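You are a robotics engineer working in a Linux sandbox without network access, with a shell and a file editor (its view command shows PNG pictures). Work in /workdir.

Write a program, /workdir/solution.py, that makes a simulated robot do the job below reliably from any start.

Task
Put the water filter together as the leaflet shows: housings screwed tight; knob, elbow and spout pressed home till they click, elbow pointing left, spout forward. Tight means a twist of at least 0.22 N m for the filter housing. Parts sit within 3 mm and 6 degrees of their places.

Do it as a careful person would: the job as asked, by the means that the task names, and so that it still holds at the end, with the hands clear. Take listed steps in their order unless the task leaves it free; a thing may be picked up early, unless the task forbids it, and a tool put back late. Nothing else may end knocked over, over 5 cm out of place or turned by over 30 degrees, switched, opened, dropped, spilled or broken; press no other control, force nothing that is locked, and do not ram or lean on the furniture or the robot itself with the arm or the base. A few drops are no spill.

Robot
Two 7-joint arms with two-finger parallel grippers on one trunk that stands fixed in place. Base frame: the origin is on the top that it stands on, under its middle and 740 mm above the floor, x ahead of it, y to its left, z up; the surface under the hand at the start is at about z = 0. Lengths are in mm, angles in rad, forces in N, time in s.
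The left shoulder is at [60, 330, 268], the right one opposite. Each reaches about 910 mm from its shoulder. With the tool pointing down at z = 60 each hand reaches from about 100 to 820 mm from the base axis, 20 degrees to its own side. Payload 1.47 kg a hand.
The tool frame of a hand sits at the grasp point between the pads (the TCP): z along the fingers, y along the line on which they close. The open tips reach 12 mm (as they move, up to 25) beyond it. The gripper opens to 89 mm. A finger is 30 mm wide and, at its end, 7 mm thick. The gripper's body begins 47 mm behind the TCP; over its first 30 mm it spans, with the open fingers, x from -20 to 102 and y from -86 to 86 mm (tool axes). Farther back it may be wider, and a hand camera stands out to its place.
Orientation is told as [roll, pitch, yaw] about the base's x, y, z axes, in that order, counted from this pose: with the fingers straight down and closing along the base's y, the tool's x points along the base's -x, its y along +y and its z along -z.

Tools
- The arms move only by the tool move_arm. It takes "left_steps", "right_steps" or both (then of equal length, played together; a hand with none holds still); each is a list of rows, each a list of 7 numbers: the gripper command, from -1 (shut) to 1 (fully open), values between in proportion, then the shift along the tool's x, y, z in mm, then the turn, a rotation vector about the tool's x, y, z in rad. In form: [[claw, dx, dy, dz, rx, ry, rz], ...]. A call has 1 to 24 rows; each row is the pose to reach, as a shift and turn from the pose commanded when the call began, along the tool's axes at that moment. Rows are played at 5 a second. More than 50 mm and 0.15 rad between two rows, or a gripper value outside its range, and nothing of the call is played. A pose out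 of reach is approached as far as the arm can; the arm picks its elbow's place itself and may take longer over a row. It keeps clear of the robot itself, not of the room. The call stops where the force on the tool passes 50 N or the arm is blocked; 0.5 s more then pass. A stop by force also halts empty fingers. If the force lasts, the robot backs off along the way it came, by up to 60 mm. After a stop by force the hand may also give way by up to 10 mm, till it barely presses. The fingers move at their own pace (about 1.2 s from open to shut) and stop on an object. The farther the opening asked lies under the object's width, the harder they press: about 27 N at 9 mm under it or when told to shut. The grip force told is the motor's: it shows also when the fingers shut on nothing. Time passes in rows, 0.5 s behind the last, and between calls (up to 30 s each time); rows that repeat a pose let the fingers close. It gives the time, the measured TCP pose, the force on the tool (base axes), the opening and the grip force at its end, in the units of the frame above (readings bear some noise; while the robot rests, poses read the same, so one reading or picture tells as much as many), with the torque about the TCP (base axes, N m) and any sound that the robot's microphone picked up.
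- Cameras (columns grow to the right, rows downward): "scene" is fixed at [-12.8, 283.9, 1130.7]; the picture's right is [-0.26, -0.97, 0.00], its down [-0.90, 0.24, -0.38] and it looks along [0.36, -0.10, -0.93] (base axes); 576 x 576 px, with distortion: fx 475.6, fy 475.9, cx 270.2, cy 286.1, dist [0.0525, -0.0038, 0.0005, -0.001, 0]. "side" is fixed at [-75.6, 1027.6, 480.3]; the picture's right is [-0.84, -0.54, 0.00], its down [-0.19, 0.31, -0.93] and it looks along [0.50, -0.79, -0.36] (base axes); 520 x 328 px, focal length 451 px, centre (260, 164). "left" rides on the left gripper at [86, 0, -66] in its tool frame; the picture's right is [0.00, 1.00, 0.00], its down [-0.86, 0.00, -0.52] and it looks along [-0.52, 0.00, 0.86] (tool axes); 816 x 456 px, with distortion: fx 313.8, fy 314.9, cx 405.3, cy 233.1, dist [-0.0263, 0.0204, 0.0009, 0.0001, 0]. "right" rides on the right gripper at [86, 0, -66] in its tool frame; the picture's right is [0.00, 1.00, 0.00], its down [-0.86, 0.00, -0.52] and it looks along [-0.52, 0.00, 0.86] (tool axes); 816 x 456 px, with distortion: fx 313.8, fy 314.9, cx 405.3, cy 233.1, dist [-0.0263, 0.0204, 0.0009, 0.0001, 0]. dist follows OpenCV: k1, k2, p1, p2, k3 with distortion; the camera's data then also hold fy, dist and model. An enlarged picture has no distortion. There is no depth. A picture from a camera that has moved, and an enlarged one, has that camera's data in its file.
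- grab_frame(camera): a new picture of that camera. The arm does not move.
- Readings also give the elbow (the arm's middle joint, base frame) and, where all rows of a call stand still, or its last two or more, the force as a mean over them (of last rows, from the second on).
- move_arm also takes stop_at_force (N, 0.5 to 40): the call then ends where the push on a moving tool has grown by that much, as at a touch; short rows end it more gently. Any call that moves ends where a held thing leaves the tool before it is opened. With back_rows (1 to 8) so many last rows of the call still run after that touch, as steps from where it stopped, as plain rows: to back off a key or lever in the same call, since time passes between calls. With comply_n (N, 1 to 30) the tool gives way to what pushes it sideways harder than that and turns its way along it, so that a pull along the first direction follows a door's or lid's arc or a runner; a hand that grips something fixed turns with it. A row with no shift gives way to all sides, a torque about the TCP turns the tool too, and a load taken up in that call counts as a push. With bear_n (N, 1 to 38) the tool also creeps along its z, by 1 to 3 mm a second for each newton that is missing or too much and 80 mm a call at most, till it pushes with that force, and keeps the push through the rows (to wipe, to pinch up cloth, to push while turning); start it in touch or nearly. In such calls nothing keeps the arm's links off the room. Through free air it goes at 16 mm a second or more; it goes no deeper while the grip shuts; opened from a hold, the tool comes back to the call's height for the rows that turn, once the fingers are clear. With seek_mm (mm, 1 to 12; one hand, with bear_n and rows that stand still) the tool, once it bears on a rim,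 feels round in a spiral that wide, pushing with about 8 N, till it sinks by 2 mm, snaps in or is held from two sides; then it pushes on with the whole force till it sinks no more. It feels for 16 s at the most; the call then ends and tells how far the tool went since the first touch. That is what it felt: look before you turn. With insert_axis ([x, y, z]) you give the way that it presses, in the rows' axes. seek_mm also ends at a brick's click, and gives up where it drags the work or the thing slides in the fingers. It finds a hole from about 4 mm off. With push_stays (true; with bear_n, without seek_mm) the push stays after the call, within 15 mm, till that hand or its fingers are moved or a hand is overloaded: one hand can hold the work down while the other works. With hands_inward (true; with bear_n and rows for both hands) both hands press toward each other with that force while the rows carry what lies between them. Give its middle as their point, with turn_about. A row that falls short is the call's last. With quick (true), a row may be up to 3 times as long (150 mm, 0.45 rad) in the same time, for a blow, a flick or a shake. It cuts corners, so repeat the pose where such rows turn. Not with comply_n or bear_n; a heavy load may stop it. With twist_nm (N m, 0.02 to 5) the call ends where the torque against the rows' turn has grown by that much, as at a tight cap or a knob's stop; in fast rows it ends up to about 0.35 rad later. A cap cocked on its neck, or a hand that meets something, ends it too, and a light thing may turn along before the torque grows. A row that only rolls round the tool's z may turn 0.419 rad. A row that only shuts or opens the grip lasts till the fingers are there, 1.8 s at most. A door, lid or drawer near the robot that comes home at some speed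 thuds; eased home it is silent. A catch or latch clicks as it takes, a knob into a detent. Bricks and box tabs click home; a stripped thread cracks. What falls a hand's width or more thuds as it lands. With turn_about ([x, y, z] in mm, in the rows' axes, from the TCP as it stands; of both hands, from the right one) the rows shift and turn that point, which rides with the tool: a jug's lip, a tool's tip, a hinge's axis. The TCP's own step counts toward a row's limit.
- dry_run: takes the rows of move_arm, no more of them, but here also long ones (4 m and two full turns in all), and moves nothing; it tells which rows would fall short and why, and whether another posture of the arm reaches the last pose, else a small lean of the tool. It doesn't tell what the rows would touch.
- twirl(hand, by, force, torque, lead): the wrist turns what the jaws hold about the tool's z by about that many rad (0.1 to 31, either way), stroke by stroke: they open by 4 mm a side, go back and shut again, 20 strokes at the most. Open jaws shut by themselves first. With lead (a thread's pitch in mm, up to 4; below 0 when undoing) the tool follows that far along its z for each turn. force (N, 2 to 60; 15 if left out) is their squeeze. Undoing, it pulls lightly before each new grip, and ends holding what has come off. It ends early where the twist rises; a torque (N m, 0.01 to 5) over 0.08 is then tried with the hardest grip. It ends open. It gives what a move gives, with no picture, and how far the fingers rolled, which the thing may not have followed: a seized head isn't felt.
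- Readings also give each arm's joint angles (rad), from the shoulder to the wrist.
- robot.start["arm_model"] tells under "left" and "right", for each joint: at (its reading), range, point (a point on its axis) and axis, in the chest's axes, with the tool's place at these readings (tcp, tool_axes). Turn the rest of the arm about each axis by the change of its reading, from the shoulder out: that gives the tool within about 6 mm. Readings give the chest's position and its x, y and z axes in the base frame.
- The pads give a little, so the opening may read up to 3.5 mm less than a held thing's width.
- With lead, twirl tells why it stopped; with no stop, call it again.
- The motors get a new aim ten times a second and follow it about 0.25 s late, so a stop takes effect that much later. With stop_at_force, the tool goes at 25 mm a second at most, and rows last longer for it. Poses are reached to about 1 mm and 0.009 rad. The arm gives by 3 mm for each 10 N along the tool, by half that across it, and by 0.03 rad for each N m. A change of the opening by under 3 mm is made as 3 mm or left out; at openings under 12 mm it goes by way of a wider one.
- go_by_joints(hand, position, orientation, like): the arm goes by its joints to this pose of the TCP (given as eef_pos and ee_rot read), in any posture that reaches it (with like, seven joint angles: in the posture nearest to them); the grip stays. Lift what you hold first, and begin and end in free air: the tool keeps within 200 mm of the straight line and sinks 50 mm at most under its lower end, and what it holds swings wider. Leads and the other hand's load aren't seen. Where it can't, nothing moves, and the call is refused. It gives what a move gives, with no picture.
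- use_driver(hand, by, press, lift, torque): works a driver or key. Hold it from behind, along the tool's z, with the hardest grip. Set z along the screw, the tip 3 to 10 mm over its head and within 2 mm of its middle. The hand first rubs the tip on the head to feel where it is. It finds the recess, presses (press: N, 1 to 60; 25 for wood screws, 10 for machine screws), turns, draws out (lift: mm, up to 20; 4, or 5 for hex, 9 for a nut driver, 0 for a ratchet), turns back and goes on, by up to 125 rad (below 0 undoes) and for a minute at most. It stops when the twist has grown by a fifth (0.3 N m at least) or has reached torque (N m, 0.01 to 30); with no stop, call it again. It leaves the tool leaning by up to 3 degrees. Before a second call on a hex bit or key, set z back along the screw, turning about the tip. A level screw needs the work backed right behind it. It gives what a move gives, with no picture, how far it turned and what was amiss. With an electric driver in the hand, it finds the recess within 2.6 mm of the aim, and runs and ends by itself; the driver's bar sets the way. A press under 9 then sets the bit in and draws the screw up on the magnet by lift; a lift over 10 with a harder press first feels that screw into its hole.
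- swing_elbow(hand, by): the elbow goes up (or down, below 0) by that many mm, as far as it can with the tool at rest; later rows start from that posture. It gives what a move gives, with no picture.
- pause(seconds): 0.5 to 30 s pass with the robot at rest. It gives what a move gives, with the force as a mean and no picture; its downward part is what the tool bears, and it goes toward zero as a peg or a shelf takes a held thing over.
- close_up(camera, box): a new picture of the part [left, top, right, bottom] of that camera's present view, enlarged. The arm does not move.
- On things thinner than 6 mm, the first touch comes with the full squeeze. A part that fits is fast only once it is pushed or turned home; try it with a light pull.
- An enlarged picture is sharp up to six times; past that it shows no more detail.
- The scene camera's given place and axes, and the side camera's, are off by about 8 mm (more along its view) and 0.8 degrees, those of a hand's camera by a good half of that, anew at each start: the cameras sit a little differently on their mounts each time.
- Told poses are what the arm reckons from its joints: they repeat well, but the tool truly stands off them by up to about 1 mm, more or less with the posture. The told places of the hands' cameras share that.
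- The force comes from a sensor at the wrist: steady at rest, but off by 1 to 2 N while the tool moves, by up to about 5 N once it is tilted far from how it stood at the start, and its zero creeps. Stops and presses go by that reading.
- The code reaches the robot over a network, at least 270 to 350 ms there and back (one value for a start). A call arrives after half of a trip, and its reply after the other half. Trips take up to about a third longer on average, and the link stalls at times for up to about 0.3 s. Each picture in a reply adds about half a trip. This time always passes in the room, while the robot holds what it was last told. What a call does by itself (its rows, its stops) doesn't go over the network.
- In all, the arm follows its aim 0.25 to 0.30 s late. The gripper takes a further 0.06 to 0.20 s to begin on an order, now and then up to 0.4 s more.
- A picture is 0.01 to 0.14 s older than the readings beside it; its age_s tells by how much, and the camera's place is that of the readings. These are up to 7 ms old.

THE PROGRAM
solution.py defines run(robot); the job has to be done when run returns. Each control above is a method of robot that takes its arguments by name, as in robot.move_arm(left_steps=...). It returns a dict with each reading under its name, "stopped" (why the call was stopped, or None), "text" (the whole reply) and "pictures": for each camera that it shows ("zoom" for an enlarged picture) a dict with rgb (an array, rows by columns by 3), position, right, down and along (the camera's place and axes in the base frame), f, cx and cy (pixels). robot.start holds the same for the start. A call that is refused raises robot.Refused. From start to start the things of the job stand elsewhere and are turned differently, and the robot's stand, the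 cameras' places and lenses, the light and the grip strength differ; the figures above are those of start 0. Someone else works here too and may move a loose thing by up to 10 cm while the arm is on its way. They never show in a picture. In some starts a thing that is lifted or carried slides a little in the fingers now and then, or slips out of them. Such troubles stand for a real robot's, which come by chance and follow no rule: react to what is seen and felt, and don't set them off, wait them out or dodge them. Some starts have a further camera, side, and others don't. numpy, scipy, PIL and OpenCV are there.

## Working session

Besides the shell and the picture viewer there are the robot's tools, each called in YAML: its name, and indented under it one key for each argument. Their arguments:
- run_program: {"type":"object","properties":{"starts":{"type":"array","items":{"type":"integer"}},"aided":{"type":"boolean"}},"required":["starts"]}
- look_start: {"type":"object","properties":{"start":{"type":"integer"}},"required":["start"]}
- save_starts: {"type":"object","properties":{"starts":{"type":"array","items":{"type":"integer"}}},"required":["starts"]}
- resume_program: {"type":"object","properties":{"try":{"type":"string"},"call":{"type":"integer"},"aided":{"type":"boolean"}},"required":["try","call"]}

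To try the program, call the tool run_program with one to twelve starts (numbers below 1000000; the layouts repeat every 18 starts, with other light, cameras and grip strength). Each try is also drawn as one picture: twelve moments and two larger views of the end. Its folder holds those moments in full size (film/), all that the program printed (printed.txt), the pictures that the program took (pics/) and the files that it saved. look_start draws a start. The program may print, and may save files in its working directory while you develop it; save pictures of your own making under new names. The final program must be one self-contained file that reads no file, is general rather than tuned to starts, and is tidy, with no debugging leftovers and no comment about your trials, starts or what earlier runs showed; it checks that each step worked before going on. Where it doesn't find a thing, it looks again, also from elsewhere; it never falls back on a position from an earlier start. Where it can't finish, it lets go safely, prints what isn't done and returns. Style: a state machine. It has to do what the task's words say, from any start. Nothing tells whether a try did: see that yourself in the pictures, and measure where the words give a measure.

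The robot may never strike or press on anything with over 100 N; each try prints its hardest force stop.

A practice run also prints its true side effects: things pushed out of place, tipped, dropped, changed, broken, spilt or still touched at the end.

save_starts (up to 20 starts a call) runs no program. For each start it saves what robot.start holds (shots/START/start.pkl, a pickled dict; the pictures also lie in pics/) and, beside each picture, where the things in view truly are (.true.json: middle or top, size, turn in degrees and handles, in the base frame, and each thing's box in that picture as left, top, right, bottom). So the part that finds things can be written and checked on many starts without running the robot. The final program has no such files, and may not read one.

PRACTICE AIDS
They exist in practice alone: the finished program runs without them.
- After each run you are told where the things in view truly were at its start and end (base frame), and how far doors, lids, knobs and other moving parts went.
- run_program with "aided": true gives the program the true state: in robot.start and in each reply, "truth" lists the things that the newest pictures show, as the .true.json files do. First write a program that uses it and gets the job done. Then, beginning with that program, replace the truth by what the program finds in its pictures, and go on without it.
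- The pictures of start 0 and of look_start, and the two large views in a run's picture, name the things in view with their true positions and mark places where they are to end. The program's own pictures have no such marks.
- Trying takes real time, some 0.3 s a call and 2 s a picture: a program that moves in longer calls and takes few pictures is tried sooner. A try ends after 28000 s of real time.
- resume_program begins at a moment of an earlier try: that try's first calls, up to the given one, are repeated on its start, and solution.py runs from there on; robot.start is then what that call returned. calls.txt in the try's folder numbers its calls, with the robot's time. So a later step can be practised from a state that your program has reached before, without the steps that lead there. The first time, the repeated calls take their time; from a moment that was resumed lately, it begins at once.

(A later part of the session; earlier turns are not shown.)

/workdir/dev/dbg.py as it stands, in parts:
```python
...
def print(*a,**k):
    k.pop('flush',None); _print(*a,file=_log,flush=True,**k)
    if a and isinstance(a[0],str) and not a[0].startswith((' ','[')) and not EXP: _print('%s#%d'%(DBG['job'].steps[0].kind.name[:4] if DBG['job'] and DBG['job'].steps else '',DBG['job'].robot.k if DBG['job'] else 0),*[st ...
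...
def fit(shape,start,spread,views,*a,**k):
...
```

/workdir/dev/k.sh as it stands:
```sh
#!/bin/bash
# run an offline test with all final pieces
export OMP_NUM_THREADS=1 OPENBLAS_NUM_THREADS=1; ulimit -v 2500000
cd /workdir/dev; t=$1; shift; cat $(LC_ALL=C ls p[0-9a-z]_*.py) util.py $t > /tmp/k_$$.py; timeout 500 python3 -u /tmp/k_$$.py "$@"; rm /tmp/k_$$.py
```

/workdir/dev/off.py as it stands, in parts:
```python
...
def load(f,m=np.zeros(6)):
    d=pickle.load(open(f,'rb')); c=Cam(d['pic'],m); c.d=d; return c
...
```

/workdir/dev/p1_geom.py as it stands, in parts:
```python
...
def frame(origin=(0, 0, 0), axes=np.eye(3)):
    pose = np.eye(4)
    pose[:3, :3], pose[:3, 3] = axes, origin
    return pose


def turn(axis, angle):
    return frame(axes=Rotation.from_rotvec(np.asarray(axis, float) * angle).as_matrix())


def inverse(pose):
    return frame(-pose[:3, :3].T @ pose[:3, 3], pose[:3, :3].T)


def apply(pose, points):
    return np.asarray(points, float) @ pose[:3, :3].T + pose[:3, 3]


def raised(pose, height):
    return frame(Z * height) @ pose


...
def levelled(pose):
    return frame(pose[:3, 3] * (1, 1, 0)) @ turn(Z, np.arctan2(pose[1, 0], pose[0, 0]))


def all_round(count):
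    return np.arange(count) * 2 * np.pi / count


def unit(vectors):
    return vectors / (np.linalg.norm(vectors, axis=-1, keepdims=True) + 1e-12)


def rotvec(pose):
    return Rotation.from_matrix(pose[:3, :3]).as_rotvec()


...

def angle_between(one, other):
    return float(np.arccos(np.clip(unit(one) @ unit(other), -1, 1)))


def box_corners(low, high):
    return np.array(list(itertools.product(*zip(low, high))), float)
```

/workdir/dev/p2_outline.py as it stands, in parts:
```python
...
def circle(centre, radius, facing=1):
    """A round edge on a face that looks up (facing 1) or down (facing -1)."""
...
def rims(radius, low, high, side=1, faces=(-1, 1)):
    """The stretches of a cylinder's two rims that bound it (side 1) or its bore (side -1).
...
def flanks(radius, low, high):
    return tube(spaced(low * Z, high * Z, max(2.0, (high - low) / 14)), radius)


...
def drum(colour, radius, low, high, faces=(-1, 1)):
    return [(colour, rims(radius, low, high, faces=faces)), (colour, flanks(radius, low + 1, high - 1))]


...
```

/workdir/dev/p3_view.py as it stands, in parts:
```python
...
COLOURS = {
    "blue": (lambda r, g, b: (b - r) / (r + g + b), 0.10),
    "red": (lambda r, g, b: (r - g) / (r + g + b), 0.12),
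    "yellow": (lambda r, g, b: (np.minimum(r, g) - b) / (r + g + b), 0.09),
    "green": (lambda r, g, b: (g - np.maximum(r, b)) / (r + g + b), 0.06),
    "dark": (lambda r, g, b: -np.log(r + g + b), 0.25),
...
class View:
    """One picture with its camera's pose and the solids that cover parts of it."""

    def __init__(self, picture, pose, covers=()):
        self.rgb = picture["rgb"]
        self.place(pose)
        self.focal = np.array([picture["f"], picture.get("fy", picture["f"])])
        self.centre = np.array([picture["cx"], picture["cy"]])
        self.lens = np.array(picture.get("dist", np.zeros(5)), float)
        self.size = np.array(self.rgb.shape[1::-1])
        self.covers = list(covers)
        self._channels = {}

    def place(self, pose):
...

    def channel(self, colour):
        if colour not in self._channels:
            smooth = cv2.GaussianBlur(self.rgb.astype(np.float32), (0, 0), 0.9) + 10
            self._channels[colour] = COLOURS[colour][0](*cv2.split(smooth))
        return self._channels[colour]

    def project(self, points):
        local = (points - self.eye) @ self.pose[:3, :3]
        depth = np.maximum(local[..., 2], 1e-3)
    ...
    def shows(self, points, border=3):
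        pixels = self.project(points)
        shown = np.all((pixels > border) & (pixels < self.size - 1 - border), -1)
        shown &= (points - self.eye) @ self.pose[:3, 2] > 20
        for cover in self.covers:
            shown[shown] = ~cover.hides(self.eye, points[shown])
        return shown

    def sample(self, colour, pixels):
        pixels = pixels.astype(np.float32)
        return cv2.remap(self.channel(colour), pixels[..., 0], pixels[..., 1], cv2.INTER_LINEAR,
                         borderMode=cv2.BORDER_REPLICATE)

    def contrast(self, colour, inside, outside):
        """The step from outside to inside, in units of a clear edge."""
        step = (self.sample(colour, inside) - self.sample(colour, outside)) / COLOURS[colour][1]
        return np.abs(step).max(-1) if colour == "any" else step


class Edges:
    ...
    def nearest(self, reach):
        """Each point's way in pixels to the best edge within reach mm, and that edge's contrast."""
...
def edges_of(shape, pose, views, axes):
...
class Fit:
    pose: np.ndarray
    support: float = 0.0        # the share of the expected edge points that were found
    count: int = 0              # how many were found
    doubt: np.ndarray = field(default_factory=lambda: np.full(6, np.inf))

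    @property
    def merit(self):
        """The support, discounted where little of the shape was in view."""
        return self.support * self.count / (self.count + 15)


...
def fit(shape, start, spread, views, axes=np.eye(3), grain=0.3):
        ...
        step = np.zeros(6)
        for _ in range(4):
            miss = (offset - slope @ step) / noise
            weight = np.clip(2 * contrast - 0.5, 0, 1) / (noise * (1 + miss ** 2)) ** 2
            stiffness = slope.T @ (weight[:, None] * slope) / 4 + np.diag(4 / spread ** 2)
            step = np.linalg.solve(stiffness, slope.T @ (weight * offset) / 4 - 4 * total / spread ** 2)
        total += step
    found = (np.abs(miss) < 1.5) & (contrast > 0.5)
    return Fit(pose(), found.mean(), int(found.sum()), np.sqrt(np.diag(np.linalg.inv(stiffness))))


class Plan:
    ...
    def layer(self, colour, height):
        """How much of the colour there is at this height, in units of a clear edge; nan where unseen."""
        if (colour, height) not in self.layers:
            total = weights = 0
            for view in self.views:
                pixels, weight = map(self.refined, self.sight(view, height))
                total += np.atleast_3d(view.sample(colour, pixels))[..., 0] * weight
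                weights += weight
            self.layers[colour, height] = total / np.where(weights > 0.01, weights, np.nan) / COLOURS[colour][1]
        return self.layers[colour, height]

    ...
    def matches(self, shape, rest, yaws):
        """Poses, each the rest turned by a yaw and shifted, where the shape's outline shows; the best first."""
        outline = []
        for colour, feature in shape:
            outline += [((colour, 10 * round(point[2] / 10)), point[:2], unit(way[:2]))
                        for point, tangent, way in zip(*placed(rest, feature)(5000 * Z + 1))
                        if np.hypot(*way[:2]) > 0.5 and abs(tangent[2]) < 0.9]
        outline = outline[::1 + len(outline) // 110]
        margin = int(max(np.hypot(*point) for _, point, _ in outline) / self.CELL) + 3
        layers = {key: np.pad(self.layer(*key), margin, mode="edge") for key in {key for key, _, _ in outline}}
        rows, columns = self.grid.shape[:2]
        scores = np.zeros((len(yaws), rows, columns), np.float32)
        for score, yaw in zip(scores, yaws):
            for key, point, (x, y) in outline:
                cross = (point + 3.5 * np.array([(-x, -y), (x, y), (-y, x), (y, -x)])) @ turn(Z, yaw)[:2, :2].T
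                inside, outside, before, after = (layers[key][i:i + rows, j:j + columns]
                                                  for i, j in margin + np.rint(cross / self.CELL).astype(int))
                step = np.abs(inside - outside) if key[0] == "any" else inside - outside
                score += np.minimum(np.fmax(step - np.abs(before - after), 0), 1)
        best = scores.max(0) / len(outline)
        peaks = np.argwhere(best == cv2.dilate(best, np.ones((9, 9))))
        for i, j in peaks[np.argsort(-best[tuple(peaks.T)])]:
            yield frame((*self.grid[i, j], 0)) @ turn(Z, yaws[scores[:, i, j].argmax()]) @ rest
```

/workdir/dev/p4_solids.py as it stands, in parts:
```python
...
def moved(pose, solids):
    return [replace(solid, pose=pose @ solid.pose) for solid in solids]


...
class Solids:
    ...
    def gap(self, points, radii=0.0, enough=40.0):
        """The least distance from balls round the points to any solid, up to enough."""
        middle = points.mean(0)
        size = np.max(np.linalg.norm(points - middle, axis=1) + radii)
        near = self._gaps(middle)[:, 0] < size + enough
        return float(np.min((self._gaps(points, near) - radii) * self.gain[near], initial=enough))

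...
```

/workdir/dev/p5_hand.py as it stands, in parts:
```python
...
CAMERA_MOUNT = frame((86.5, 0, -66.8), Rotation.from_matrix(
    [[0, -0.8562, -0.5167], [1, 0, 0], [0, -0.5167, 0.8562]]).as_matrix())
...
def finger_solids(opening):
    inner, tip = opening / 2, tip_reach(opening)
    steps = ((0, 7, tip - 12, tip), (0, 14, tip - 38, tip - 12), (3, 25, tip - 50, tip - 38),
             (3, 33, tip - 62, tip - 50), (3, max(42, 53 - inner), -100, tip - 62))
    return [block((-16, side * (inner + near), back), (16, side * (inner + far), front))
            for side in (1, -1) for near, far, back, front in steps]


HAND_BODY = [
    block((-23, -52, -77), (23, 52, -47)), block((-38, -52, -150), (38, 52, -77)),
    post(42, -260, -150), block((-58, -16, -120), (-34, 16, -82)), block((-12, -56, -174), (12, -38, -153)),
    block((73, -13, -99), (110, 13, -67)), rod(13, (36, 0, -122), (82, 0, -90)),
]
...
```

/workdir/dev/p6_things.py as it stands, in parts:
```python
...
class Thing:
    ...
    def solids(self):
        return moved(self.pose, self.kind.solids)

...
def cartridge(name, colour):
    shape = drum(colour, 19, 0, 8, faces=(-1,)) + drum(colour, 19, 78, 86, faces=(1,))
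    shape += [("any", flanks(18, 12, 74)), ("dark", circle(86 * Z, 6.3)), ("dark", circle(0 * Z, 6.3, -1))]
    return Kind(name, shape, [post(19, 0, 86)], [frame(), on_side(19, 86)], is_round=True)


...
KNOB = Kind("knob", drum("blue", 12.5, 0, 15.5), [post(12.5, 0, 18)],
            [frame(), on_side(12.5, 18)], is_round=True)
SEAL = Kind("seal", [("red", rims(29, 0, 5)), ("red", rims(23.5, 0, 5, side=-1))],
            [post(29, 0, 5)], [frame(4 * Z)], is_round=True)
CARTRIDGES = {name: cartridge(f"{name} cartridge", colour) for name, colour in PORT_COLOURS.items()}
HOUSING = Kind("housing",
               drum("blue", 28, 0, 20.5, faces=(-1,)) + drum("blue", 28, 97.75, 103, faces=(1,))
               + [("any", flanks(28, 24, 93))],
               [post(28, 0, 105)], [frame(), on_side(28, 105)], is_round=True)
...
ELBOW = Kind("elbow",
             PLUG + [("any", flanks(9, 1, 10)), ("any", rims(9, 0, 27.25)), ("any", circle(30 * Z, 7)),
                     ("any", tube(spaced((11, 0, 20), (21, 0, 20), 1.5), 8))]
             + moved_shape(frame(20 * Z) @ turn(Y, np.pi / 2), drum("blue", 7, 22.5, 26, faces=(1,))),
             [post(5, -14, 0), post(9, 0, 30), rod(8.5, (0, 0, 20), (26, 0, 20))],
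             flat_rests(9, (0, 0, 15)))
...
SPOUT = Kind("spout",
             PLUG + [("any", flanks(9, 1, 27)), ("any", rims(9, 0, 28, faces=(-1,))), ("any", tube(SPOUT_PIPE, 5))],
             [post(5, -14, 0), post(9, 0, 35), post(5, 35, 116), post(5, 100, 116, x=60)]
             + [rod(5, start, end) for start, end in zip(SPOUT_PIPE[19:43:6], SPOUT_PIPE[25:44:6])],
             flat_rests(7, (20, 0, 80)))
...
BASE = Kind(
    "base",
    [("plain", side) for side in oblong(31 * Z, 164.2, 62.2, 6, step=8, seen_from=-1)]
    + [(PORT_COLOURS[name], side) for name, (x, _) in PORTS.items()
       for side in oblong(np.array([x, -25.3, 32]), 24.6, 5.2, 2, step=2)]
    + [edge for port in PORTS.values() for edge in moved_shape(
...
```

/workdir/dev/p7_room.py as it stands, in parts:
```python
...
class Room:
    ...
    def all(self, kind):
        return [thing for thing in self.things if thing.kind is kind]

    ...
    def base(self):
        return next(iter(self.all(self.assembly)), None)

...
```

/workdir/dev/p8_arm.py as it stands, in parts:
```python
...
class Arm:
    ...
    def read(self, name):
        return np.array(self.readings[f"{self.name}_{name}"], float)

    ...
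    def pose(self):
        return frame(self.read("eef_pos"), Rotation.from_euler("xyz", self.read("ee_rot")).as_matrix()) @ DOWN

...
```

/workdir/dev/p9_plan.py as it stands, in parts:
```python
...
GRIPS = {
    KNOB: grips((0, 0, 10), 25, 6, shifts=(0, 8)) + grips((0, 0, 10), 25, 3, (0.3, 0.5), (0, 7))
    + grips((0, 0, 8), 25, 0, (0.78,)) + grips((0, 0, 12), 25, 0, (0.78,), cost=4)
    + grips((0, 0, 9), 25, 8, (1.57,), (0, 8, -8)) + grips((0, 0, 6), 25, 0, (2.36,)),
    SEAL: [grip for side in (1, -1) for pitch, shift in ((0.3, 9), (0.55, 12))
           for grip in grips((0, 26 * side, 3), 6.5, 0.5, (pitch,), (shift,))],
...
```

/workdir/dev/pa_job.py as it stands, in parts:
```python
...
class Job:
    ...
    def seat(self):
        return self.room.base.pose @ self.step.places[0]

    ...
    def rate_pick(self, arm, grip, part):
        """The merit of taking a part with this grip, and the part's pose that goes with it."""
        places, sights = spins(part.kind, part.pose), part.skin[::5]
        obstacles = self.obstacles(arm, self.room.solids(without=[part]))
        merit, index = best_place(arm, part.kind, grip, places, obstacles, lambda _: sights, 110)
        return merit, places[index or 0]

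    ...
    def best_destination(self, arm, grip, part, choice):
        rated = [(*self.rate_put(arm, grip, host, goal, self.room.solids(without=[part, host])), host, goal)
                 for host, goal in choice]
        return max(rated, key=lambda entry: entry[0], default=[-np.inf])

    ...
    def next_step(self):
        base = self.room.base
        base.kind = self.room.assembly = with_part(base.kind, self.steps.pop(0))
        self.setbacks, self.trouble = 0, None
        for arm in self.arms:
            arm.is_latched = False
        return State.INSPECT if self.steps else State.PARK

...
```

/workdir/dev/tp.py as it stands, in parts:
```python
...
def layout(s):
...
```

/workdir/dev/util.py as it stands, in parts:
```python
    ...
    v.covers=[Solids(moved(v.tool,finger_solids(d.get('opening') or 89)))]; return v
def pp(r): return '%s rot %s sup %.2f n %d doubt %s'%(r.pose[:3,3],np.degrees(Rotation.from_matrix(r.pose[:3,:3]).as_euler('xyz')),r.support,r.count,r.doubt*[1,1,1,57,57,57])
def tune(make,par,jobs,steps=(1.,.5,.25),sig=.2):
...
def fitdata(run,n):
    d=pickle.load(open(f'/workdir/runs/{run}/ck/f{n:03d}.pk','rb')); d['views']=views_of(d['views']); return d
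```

View /workdir/pics/a.png

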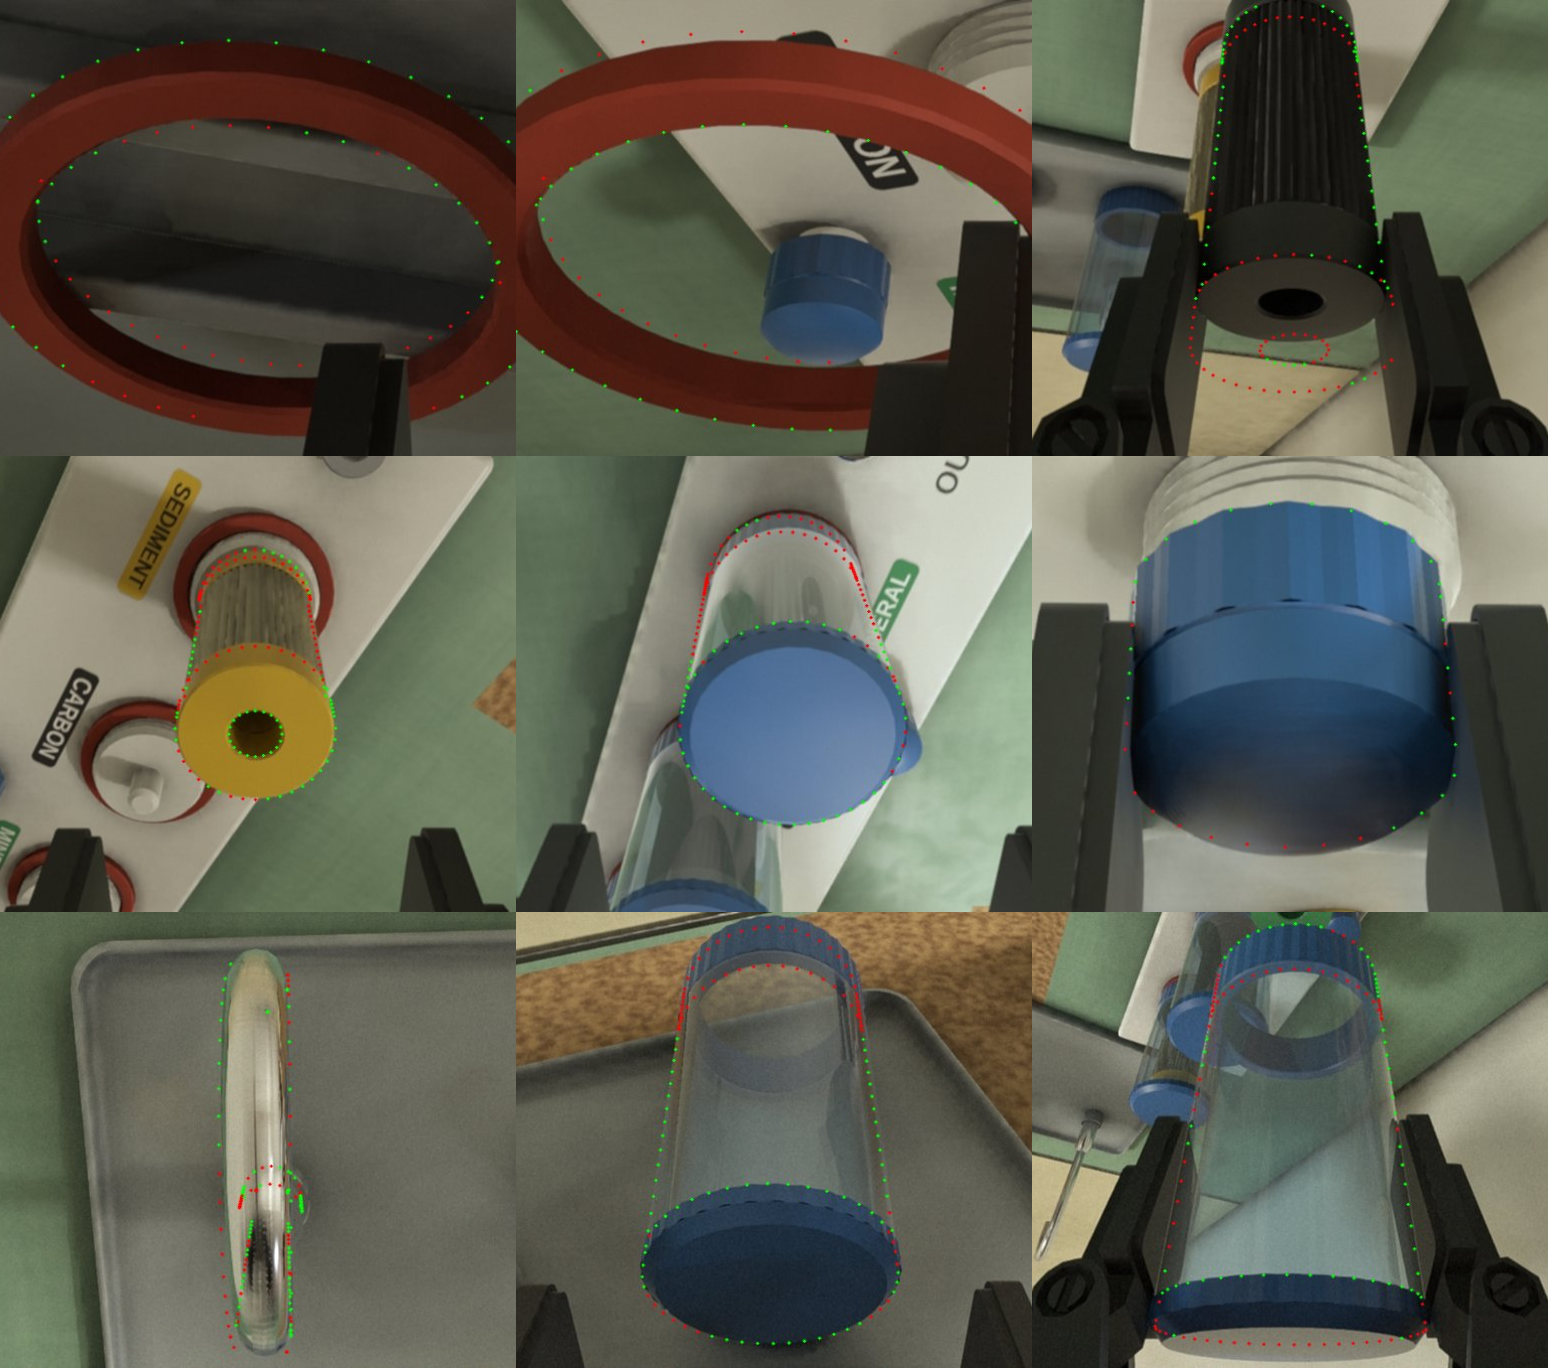

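```bash
cd /workdir/dev; cat > t14.py <<'E'
from scipy.optimize import least_squares
def fits(run):
    st=None;out=[]
    for l in open(f'/workdir/runs/{run}/log.txt'):
        if l.startswith('['): w=l.split(); st=(w[3],w[4],w[5] if len(w)>5 else '',int(w[0][1:]))
        m=re.match(r'\s+fit (\d+) (\w+) m(\S+)',l)
        if m: out.append((int(m[1]),m[2],float(m[3]),*st))
    return out
if __name__=='__main__' and sys.argv[1:]==['m']:
  for run in ('023_start0','023_start5','017_start5'):
    F=[f for f in fits(run) if f[3]=='ALIGN' and f[1]=='find_again' and f[5] in('seal','sediment','carbon','mineral')]
    F=[f for i,f in enumerate(F) if i%2]
    for hand in ('left','right'):
        obs=[]
        for f in F:
            if f[4]!=hand: continue
            try: d=fitdata(run,f[0])
            except Exception: continue
            r=fit(BASE.shape,d['pose'],(5,5,6,.03,.03,.03),d['views'][-1:]); obs.append((d['tool'],r.pose,r.doubt))
        if len(obs)<4: continue
        B0=levelled(obs[0][1])
        def res(p):
            E=frame((0,0,12))@frame(p[:3])@turn(p[3:6],1)@frame((0,0,-12)); B=frame((*p[6:8],0))@B0@turn(Z,p[8])
            o=[]
            for T,P,s in obs:
                Q=T@E@inverse(T)@B; o+=list((P[:3,3]-Q[:3,3])/.4)+list(rotvec(P@inverse(Q))/.002)
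            return np.r_[o,p[:3]/5,p[3:6]/.01]
        r=least_squares(res,np.zeros(9),x_scale=[1,1,1,.01,.01,.01,1,1,.01],loss='soft_l1')
        print(run,hand,len(obs),'shift',r.x[:3],'deg',np.degrees(r.x[3:6]),'rms',np.sqrt(np.mean(r.fun**2)),'yaws',[int(np.degrees(np.arctan2(T[1,0],T[0,0]))) for T,_,_ in obs][::2])
E
./k.sh t14.py m; grep fit_mount ../runs/01[78]*/log.txt ../runs/023*/log.txt | cut -c1-120; cat fing.py | head -30
```

```text
023_start0 left 12 shift [-0.21 -0.82 -0.65] deg [-0.02  0.31  0.03] rms 1.992090630898598 yaws [-101, -161, 123, -56, 108, 93]
023_start5 right 12 shift [ 0.1  -0.61 -0.45] deg [-0.07  0.12 -0.33] rms 1.3561049178236422 yaws [111, 96, 111, 51, 21, -23]
../runs/018_start5/log.txt:     fit 1 fit_mount m0.78 n415 moved [-1.1  1.6  2.2] [-0.3 -0.2 -0. ] -> [ 85.4   1.6 -64.6
../runs/018_start5/log.txt:     fit 2 fit_mount m0.77 n411 moved [-2.1  4.9  7.5] [-0.5  0.1  0.1] -> [ 84.4   4.9 -59.3
../runs/018_start8/log.txt:     fit 1 fit_mount m0.89 n471 moved [-2.  -0.2  4.4] [ 0.3 -0.4 -0. ] -> [ 84.5  -0.2 -62.4
../runs/018_start8/log.txt:     fit 2 fit_mount m0.92 n487 moved [0.7 1.7 7.8] [0.3 0.3 0.2] -> [ 87.2   1.7 -59. ] [-30
../runs/023_start0/log.txt:     fit 1 fit_mount m0.80 n410 moved [-6.4 -0.3  2.1] [-0.1 -0.7 -0.2] -> [ 80.1  -0.3 -64.7
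../runs/023_start0/log.txt:     fit 2 fit_mount m0.79 n418 moved [-1.  -3.2  0.8] [-0.1  0.3 -0.4] -> [ 85.5  -3.2 -66. 
../runs/023_start5/log.txt:     fit 1 fit_mount m0.78 n414 moved [-1.1  1.5  2.1] [-0.3 -0.2 -0.1] -> [ 85.4   1.5 -64.7
../runs/023_start5/log.txt:     fit 2 fit_mount m0.76 n406 moved [-2.1  4.8  7.5] [-0.5  0.1  0.1] -> [ 84.4   4.8 -59.3
from off import *
from scipy.ndimage import map_coordinates
# outline segments picked in the enlarged pictures; edge points are found to a fraction of a pixel
def edgepts(c,a,b,R=5,n=24):
    g=cv2.GaussianBlur(c.rgb.astype('f4').mean(2),(0,0),1); a=np.array(a,float); b=np.array(b,float)
    t=(b-a)/np.linalg.norm(b-a); nn=np.array([-t[1],t[0]]); P=a+np.linspace(0,1,n)[:,None]*(b-a)
    o=np.arange(-R,R+.01,.25); Q=P[:,None]+o[None,:,None]*nn
    v=map_coordinates(g,[Q[...,1],Q[...,0]],order=3); d=np.abs(np.gradient(v,axis=1)); d=np.maximum(d-.5*d.max(1,keepdims=True),0)*(abs(o-o[d.argmax(1)][:,None])<2.5)+1e-9
    return P+((d*o).sum(1)/d.sum(1))[:,None]*nn
L={0:{'padfar':[(603,210),(522,425)],'padtip':[(578,65),(603,160)],'plate':[(508,52),(465,127)],'rib':[(438,152),(340,320)],'tip':[(520,41),(552,41)],'padnear':[(557,66),(454,282)]}}
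L[1]={k:[(1635-816-u,v) for u,v in s] for k,s in L[0].items()}
def cam(h,k,m):
    c=load(f'../runs/007_start9/{h}fz{k}.pkl'); c.c0=np.array([86.5,0,-66.8]); c.A0=Rot.from_matrix(CA).as_matrix(); return c.set(m)
m=np.load('m9rt.npy'); print(m)
for k in (0,1):
    c=cam('right',k,m); print(c.K.ravel())
    for nm,(a,b) in L[k].items():
        U=edgepts(c,a,b,R=6 if nm!='padnear' else 4); d=c.ray(U); sg=2*k-1
        if nm in('padfar','padtip','padnear'): P=c.c+d*((sg*44.4-c.c[1])/d[:,1])[:,None]
        else:
            x={'plate':16,'rib':8,'tip':14}[nm]; P=c.c+d*((x-c.c[0])/d[:,0])[:,None]
        print(k,nm,P[2],P[12],P[-3])
print('---- joint fit')
def segs(g):
    padx,padz,py,ry,tz,nx=g
    return {'padfar':([-padx,44.4,-23],[-padx,44.4,2]),'padtip':([-9,44.4,padz],[8,44.4,padz]),'plate':([16,py,-7],[16,py,4]),'rib':([8,ry,-25],[8,ry,-6]),'tip':([14,47,tz],[14,50,tz]),'padnear':([nx,44.4,-23],[nx,44.4,2])}
def measure(h,m,g):
    O=[]
    for k in (0,1):
        c=cam(h,k,m)Traceback (most recent call last):
  File "/tmp/k_5780.py", line 1886, in <module>
    F=[f for f in fits(run) if f[3]=='ALIGN' and f[1]=='find_again' and f[5] in('seal','sediment','carbon','mineral')]
                  ~~~~^^^^^
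  File "/tmp/k_5780.py", line 1879, in fits
    for l in open(f'/workdir/runs/{run}/log.txt'):
             ~~~~^^^^^^^^^^^^^^^^^^^^^^^^^^^^^^^^
FileNotFoundError: [Errno 2] No such file or directory: '/workdir/runs/017_start5/log.txt'
```

```bash
cd /workdir/dev; cat t14.py | sed '/^if __name__/,$d' >> util.py; cat >> util.py <<'E'
def tune2(make,par,jobs,steps=(1.,.5,.25),sig=.35,names=None):
    def one(sh,j):
        E=edges_of(sh,j[1],j[0],np.eye(3))
        if not E: return 0
        o,k=(np.concatenate(x) for x in zip(*[(lambda r:(r[0]/e.scale,r[1]))(e.nearest(1.)) for e in E]))
        return np.mean(np.clip(k,0,1)*np.exp(-(o/sig)**2))
    def refit(sh):
        for j in jobs: j[1]=fit(sh,j[3],j[2],j[0],grain=.35).pose
    def score(p): sh=make(*p); return np.mean([one(sh,j) for j in jobs])
    par=list(par); jobs=[[*j,j[1]] for j in jobs]
    for st in steps:
        refit(make(*par)); best=score(par); print(np.round(par,2),'%.3f'%best)
        for i in range(len(par)):
            for sg in (1,-1):
                while True:
                    q=list(par); q[i]+=sg*st; s=score(q)
                    if s>best+5e-4: best,par=s,q
                    else: break
    refit(make(*par)); print(np.round(par,2),'%.3f'%score(par)); sh=make(*par)
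    R=[fit(sh,j[1],(4,4,5,.03,.03,.0),j[0]) for j in jobs]
    print(' merit',[round(r.merit,2) for r in R]); print(' dz',[round(r.pose[2,3]-j[3][2,3],1) for r,j in zip(R,jobs)])
    return par
def jobs_for(word,z_of,runs=('023_start0','023_start5'),states=('APPROACH','VERIFY')):
    J=[]
    for run in runs:
        F=fits(run)
        for i,f in enumerate(F):
            if f[5]==word and f[3] in states and f[1]=='find_again' and f[2]>.25 and (i+1==len(F) or F[i+1][6]!=f[6]):
                d=fitdata(run,f[0]); P=d['pose'].copy(); z=z_of(P)
                if z is None: continue
                if P[2,2]>.9: P=raised(levelled(P),z)
                else:
                    mid=apply(P,(0,0,52)); P=frame((*mid[:2],z))@turn(Z,np.arctan2(P[1,2],P[0,2]))@turn(Y,np.pi/2)@frame((0,0,-52))
                J.append([d['views'],P,(8,8,.6,.004,.004,.03*(P[2,2]<.9))])
    return J
E
cat > t15.py <<'E'
w=sys.argv[1]
if w=='seal':
    J=jobs_for('seal',lambda P:12 if P[2,3]<20 else 32.3)
    tune2(lambda ro,a,b,ri,c,d:[("red",rims(ro,a,b)),("red",rims(ri,c,d,side=-1))],[29,0,5,23.5,0,5],J,steps=(.5,.5,.25,.25))
if w=='cart':
  for word,col in (('sediment','yellow'),('mineral','green'),('carbon','dark')):
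    J=jobs_for(word,lambda P:4 if P[2,3]<20 else 46)
    tune2(lambda r,lo,h,h2,top,rb,rh:drum(col,r,lo,h,faces=(-1,))+drum(col,r,h2,top,faces=(1,))+[("any",flanks(rb,12,74)),("dark",circle(86*Z,rh)),("dark",circle(0*Z,rh,-1))],[19,0,8,78,86,18,6.3],J,steps=(1,.5,.25))
if w=='hous':
    J=jobs_for('housing',lambda P:(32 if P[2,3]>27.5 or P[1,3]>-400 else 28) if P[2,2]<.5 else 4 if P[2,3]<20 else 36.5 if P[2,3]<39 else 43.5)
    tune2(lambda r,lo,h,r2,h2,top,rb:drum('blue',r,lo,h,faces=(-1,))+drum('blue',r2,h2,top,faces=(1,))+[("any",flanks(rb,24,93))],[28,0,18,28,97.75,103,27],J,steps=(1,1,.5,.25))
if w=='knob':
    J=jobs_for('knob',lambda P:(0 if P[1,3]>-400 else 4) if P[2,3]<20 else 36.6)
    J=[j for j in J if abs(j[1][0,3]-88)>3]
    tune2(lambda r,lo,h:drum('blue',r,lo,h),[12.5,0,15.5],J,steps=(.5,.5,.25))
E
(./k.sh t15.py seal; ./k.sh t15.py cart) > /tmp/o1 2>&1 & (./k.sh t15.py hous; ./k.sh t15.py knob) > /tmp/o2 2>&1; wait; cat /tmp/o1 /tmp/o2 | sed 's/np.float64//g; s/[()]//g'
```

```text
[29.   0.   5.  23.5  0.   5. ] 0.544
[29.   0.   3.  23.5  0.   4. ] 0.797
[29.   0.   3.  23.5  0.   4. ] 0.797
[29.    0.25  2.75 23.5   0.    3.75] 0.807
[29.    0.25  2.75 23.5   0.    3.75] 0.807
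 merit [0.82, 0.78, 0.67, 0.81, 0.81, 0.78, 0.82, 0.78, 0.9, 0.81, 0.91, 0.81]
 dz [0.4, -0.3, 0.1, -0.7, 0.6, -0.3, 0.5, 0.2, 0.6, 0.0, 0.8, -0.5]
[19.   0.   8.  78.  86.  18.   6.3] 0.405
[19.   1.   8.  76.  86.  19.   6.3] 0.573
[19.   1.   8.5 75.5 86.  19.   6.3] 0.580
[19.    1.    8.5  75.5  86.   18.75  6.3 ] 0.604
 merit [0.77, 0.59, 0.8, 0.6]
 dz [0.0, -0.2, 0.6, 0.0]
[19.   0.   8.  78.  86.  18.   6.3] 0.388
[19.   1.  11.  76.  86.  19.   6.3] 0.537
[19.   1.5 11.  75.5 86.  18.5  6.3] 0.561
[18.75  0.75 10.25 75.   86.   18.75  6.3 ] 0.632
 merit [0.78, 0.7, 0.78, 0.56]
 dz [-0.1, -0.7, 0.1, 0.4]
[19.   0.   8.  78.  86.  18.   6.3] 0.384
[19.   1.  14.  80.  86.  19.   6.3] 0.507
[19.   1.  14.  80.  85.5 18.5  6.3] 0.616
[18.75  0.75 13.5  80.   85.75 18.5   6.3 ] 0.674
 merit [0.76, 0.7, 0.73, 0.66]
 dz [-0.2, -0.5, 1.1, 0.3]
[ 28.     0.    18.    28.    97.75 103.    27.  ] 0.329
[ 28.     0.    15.    28.    99.75 103.    28.  ] 0.420
[ 28.     0.    13.    28.    99.75 103.    28.  ] 0.428
[ 28.    -0.5   13.    28.    99.75 103.    28.  ] 0.429
[ 28.25   0.5   13.    28.    99.75 103.    27.75] 0.467
 merit [0.51, 0.58, 0.66, 0.67, 0.67, 0.54, 0.6, 0.64, 0.55, 0.65, 0.56, 0.64, 0.51, 0.58, 0.53]
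 dz [-0.1, 0.1, -1.4, -0.7, -0.6, -0.6, -0.6, -0.1, -0.3, 0.1, -0.1, 0.1, -3.2, -0.8, 0.2]
[12.5  0.  15.5] 0.559
[12.5  0.  15.5] 0.559
[12.5  0.  15.5] 0.559
[12.5  0.  15.5] 0.559
 merit [0.81, 0.34, 0.66, 0.6, 0.57, 0.51, 0.58, 0.45]
 dz [0.9, -0.7, 0.2, 0.3, 1.4, 0.2, 1.4, -0.6]
```

```bash
cd /workdir/dev; python3 - <<'E'
import re
def sub(f,a,b,n=1):
    s=open(f).read(); assert a in s,(f,a); open(f,'w').write(s.replace(a,b,n))
# memory
sub('p3_view.py','''    def channel(self, colour):
        if colour not in self._channels:
            smooth = cv2.GaussianBlur(self.rgb.astype(np.float32), (0, 0), 0.9) + 10
            self._channels[colour] = COLOURS[colour][0](*cv2.split(smooth))
        return self._channels[colour]
''','''    def channel(self, colour):
        """How much of the colour each pixel has, in small whole steps."""
        if colour not in self._channels:
            measure, clear_edge = COLOURS[colour]
            smooth = cv2.GaussianBlur(self.rgb.astype(np.float32), (0, 0), 0.9) + 10
            self._channels[colour] = (measure(*cv2.split(smooth)) * (self.STEPS / clear_edge)).astype(np.int16)
        return self._channels[colour]
''')
sub('p3_view.py','''    def sample(self, colour, pixels):
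        pixels = pixels.astype(np.float32)
        return cv2.remap(self.channel(colour), pixels[..., 0], pixels[..., 1], cv2.INTER_LINEAR,
                         borderMode=cv2.BORDER_REPLICATE)
''','''    def sample(self, colour, pixels):
        """How much of the colour there is at the pixels, in units of a clear edge."""
        pixels = pixels.astype(np.float32)
        return cv2.remap(self.channel(colour), pixels[..., 0], pixels[..., 1], cv2.INTER_LINEAR,
                         borderMode=cv2.BORDER_REPLICATE) / np.float32(self.STEPS)
''')
sub('p3_view.py','''        """The step from outside to inside, in units of a clear edge."""
        step = (self.sample(colour, inside) - self.sample(colour, outside)) / COLOURS[colour][1]
''','''        step = self.sample(colour, inside) - self.sample(colour, outside)
''')
sub('p3_view.py','''cover parts of it."""

''','''cover parts of it."""

    STEPS = 400     # in a clear edge

''')
sub('p3_view.py','np.nan) / COLOURS[colour][1]','np.nan)')
sub('p3_view.py','''        scores = np.zeros((len(yaws), rows, columns), np.float32)
        for score, yaw in zip(scores, yaws):
''','''        best, best_yaw = np.zeros((2, rows, columns), np.float32)
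        for yaw in yaws:
            score = np.zeros_like(best)
''')
sub('p3_view.py','''        best = scores.max(0) / len(outline)
        peaks = np.argwhere(best == cv2.dilate(best, np.ones((9, 9))))
''','''            best_yaw[score > best] = yaw
            best = np.maximum(best, score)
        peaks = np.argwhere((best == cv2.dilate(best, np.ones((9, 9)))) & (best > 0))
''')
sub('p3_view.py','turn(Z, yaws[scores[:, i, j].argmax()])','turn(Z, best_yaw[i, j])')
sub('p3_view.py','''    doubt: np.ndarray = field(default_factory=lambda: np.full(6, np.inf))
''','')
sub('p3_view.py',', np.sqrt(np.diag(np.linalg.inv(stiffness))))',')')
sub('util.py'," n %d doubt %s'"," n %d'"); sub('util.py',",r.doubt*[1,1,1,57,57,57])",")")
sub('p1_geom.py','''def angle_between(one, other):
    return float(np.arccos(np.clip(unit(one) @ unit(other), -1, 1)))


''','')
# shapes
sub('p6_things.py','''    shape = drum(colour, 19, 0, 8, faces=(-1,)) + drum(colour, 19, 78, 86, faces=(1,))
    shape += [("any", flanks(18, 12, 74)), ("dark", circle(86 * Z, 6.3)), ("dark", circle(0 * Z, 6.3, -1))]
''','''    if colour == "dark":
        shape = drum(colour, 18.75, 0.5, 85.5)
    else:
        shape = drum(colour, 18.9, 0.5, 10, faces=(-1,)) + drum(colour, 18.9, 76, 85.7, faces=(1,))
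        shape += [("any", flanks(18.75, 12, 74))]
    shape += [("dark", circle(86 * Z, 6.3)), ("dark", circle(0 * Z, 6.3, -1))]
''')
sub('p6_things.py','[("red", rims(29, 0, 5)), ("red", rims(23.5, 0, 5, side=-1))]','[("red", rims(29, 0.25, 2.75)), ("red", rims(23.5, 0, 3.75, side=-1))]')
sub('p6_things.py','''drum("blue", 28, 0, 20.5, faces=(-1,)) + drum("blue", 28, 97.75, 103, faces=(1,))
               + [("any", flanks(28, 24, 93))]''','''drum("blue", 28.2, 0.5, 14, faces=(-1,)) + drum("blue", 28.2, 99.5, 103, faces=(1,))
               + [("any", flanks(27.8, 22, 95))]''')
E
cat > t16.py <<'E'
exec(open('/workdir/dev/tp.py').read().split("if __name__")[0])
lens=pickle.load(open('/workdir/shots/0/start.pkl','rb'))['pictures']['left']
def desc(g):
    z=g.tool[:3,2]; return 'dir(%.1f %.1f %.1f) cam(%.1f %.1f %.1f) w%d'%(*z,*g.tool[:3,0],g.width)
if sys.argv[1]=='self':
  for kind in (KNOB,SEAL,HOUSING,CARTRIDGES['carbon'],ELBOW,SPOUT):
    for g in GRIPS[kind]:
        S=Solids(moved(g.tool,HAND_BODY)); gap=S.gap(kind.skin)
        v=View(lens,g.tool@CAMERA_MOUNT,[Solids(moved(g.tool,finger_solids(g.width)))]+([Solids(kind.solids[2:])] if kind is SPOUT else []))
        pts=np.array([(9*np.cos(a),9*np.sin(a),z) for a in all_round(8) for z in (0,12)])
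        if gap<4 or kind is SPOUT: print(kind.name,desc(g),'gap %.0f'%gap,'seen %.1f'%v.shows(pts).mean())
else:
  for s,kind in ((1,ELBOW),(10,ELBOW),(3,SPOUT)):
    J=layout(s); R=J.room
    while J.step.kind is not kind: R.things.remove(R.all(J.step.kind)[0]); J.next_step()
    p=R.all(kind)[0]; print(s,'part',p.pose[:3,3],p.pose[:2,0],'seat',J.seat[:3,3],J.seat[:2,0],'base',R.base.pose[:2,3],'wall',R.table[1][0])
    for g in GRIPS[kind]:
        m=[(J.rate_pick(a,g,p)[0],J.best_destination(a,g,p,[(R.base,J.step)])[0]) for a in J.arms]
        if np.max(m)>-99: print('  ',desc(g),np.round(m).tolist())
E
./k.sh t16.py self; ./k.sh t16.py x
```

```text
spout dir(0.0 0.0 -1.0) cam(-1.0 0.0 0.0) w10 gap 31 seen 0.9
spout dir(0.0 0.0 -1.0) cam(1.0 -0.0 0.0) w10 gap 31 seen 0.0
spout dir(-0.2 0.0 -1.0) cam(-1.0 0.0 0.2) w10 gap 23 seen 0.9
spout dir(0.2 0.0 -1.0) cam(-1.0 0.0 -0.2) w10 gap 39 seen 1.0
spout dir(0.2 -0.0 -1.0) cam(1.0 -0.0 0.2) w10 gap 39 seen 0.0
spout dir(-0.2 0.0 -1.0) cam(1.0 -0.0 -0.2) w10 gap 23 seen 0.0
spout dir(-0.5 0.0 -0.9) cam(-0.9 0.0 0.5) w10 gap 18 seen 0.9
spout dir(0.5 0.0 -0.9) cam(-0.9 0.0 -0.5) w10 gap 40 seen 1.0
spout dir(0.5 -0.0 -0.9) cam(0.9 -0.0 0.5) w10 gap 40 seen 0.0
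spout dir(-0.5 0.0 -0.9) cam(0.9 -0.0 -0.5) w10 gap 18 seen 1.0
spout dir(-0.0 -0.7 -0.7) cam(-0.0 -0.7 0.7) w18 gap -0 seen 0.4
spout dir(0.0 0.7 -0.7) cam(-0.0 -0.7 -0.7) w18 gap 32 seen 1.0
spout dir(-0.0 0.7 -0.7) cam(-0.0 0.7 0.7) w18 gap -0 seen 0.4
spout dir(0.0 -0.7 -0.7) cam(-0.0 0.7 -0.7) w18 gap 32 seen 1.0
spout dir(-0.0 -1.0 -0.0) cam(-0.0 -0.0 1.0) w18 gap 40 seen 1.0
spout dir(0.0 1.0 -0.0) cam(-0.0 -0.0 -1.0) w18 gap 40 seen 1.0
spout dir(-0.0 1.0 -0.0) cam(-0.0 0.0 1.0) w18 gap 40 seen 1.0
spout dir(0.0 -1.0 -0.0) cam(-0.0 0.0 -1.0) w18 gap 40 seen 1.0
1 part [ 249.58 -670.61   20.94] [-0.12 -0.99] seat [ 235.95 -330.28   48.49] [-0.91 -0.41] base [ 375.78 -282.81] wall 639.0
   dir(0.0 0.0 -1.0) cam(-1.0 0.0 0.0) w18 [[-inf, 2.0], [24.0, -inf]]
   dir(0.0 0.0 -1.0) cam(1.0 -0.0 0.0) w18 [[-inf, 3.0], [24.0, -inf]]
   dir(-0.2 0.0 -1.0) cam(-1.0 0.0 0.2) w18 [[-inf, -inf], [21.0, -inf]]
   dir(0.2 0.0 -1.0) cam(-1.0 0.0 -0.2) w18 [[-inf, -inf], [22.0, -inf]]
   dir(0.2 -0.0 -1.0) cam(1.0 -0.0 0.2) w18 [[-inf, -inf], [22.0, -inf]]
   dir(-0.2 0.0 -1.0) cam(1.0 -0.0 -0.2) w18 [[-inf, -inf], [23.0, -inf]]
   dir(-0.5 0.0 -0.9) cam(-0.9 0.0 0.5) w18 [[-inf, -inf], [15.0, -inf]]
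   dir(0.5 0.0 -0.9) cam(-0.9 0.0 -0.5) w18 [[-inf, -inf], [16.0, -inf]]
   dir(0.5 -0.0 -0.9) cam(0.9 -0.0 0.5) w18 [[-inf, -inf], [16.0, -inf]]
   dir(-0.5 0.0 -0.9) cam(0.9 -0.0 -0.5) w18 [[-inf, -inf], [17.0, -inf]]
   dir(0.0 0.7 -0.7) cam(-0.0 -0.7 -0.7) w35 [[-inf, -inf], [10.0, -inf]]
   dir(-0.0 0.7 -0.7) cam(-0.0 0.7 0.7) w35 [[-inf, -inf], [10.0, -inf]]
10 part [ 247.2  -622.97   17.41] [-0.07 -1.  ] seat [ 214.98 -349.55   48.39] [-0.78 -0.62] base [ 338.96 -269.34] wall 639.0
   dir(0.0 0.0 -1.0) cam(-1.0 0.0 0.0) w18 [[-inf, 1.0], [24.0, -inf]]
   dir(0.0 0.0 -1.0) cam(1.0 -0.0 0.0) w18 [[-inf, 7.0], [24.0, -inf]]
   dir(-0.2 0.0 -1.0) cam(-1.0 0.0 0.2) w18 [[-inf, -inf], [21.0, -inf]]
   dir(0.2 0.0 -1.0) cam(-1.0 0.0 -0.2) w18 [[-inf, -inf], [21.0, -inf]]
   dir(0.2 -0.0 -1.0) cam(1.0 -0.0 0.2) w18 [[-inf, -inf], [21.0, -inf]]
   dir(-0.2 0.0 -1.0) cam(1.0 -0.0 -0.2) w18 [[-inf, -inf], [22.0, -inf]]
   dir(-0.5 0.0 -0.9) cam(-0.9 0.0 0.5) w18 [[-inf, -inf], [14.0, -inf]]
   dir(0.5 0.0 -0.9) cam(-0.9 0.0 -0.5) w18 [[-inf, -inf], [14.0, -inf]]
   dir(0.5 -0.0 -0.9) cam(0.9 -0.0 0.5) w18 [[-inf, -inf], [14.0, -inf]]
   dir(-0.5 0.0 -0.9) cam(0.9 -0.0 -0.5) w18 [[-inf, -inf], [17.0, -inf]]
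   dir(0.0 0.7 -0.7) cam(-0.0 -0.7 -0.7) w35 [[-inf, -inf], [9.0, -inf]]
   dir(-0.0 0.7 -0.7) cam(-0.0 0.7 0.7) w35 [[-inf, -inf], [9.0, -inf]]
3 part [ 458.08 -378.63   21.49] [ 0.32 -0.95] seat [639.86  55.28  48.74] [ 0.53 -0.85] base [523.12 -35.13] wall 738.0
   dir(0.0 0.0 -1.0) cam(-1.0 0.0 0.0) w10 [[-inf, 24.0], [33.0, -inf]]
   dir(0.0 0.0 -1.0) cam(1.0 -0.0 0.0) w10 [[-inf, 26.0], [33.0, -inf]]
   dir(-0.2 0.0 -1.0) cam(-1.0 0.0 0.2) w10 [[-inf, -inf], [31.0, -inf]]
   dir(0.2 0.0 -1.0) cam(-1.0 0.0 -0.2) w10 [[-inf, 14.0], [31.0, -inf]]
   dir(0.2 -0.0 -1.0) cam(1.0 -0.0 0.2) w10 [[-inf, 17.0], [31.0, -inf]]
   dir(-0.2 0.0 -1.0) cam(1.0 -0.0 -0.2) w10 [[-inf, -inf], [31.0, -inf]]
   dir(-0.5 0.0 -0.9) cam(-0.9 0.0 0.5) w10 [[-inf, -inf], [28.0, -inf]]
   dir(0.5 0.0 -0.9) cam(-0.9 0.0 -0.5) w10 [[-inf, -inf], [28.0, -inf]]
   dir(0.5 -0.0 -0.9) cam(0.9 -0.0 0.5) w10 [[-inf, -inf], [28.0, -inf]]
   dir(-0.5 0.0 -0.9) cam(0.9 -0.0 -0.5) w10 [[-inf, -inf], [28.0, -inf]]
   dir(-0.0 -0.7 -0.7) cam(-0.0 -0.7 0.7) w18 [[-inf, -inf], [4.0, -inf]]
   dir(0.0 0.7 -0.7) cam(-0.0 -0.7 -0.7) w18 [[-inf, -inf], [4.0, -inf]]
   dir(-0.0 0.7 -0.7) cam(-0.0 0.7 0.7) w18 [[-inf, -inf], [7.0, -inf]]
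   dir(0.0 -0.7 -0.7) cam(-0.0 0.7 -0.7) w18 [[-inf, -inf], [6.0, -inf]]
```

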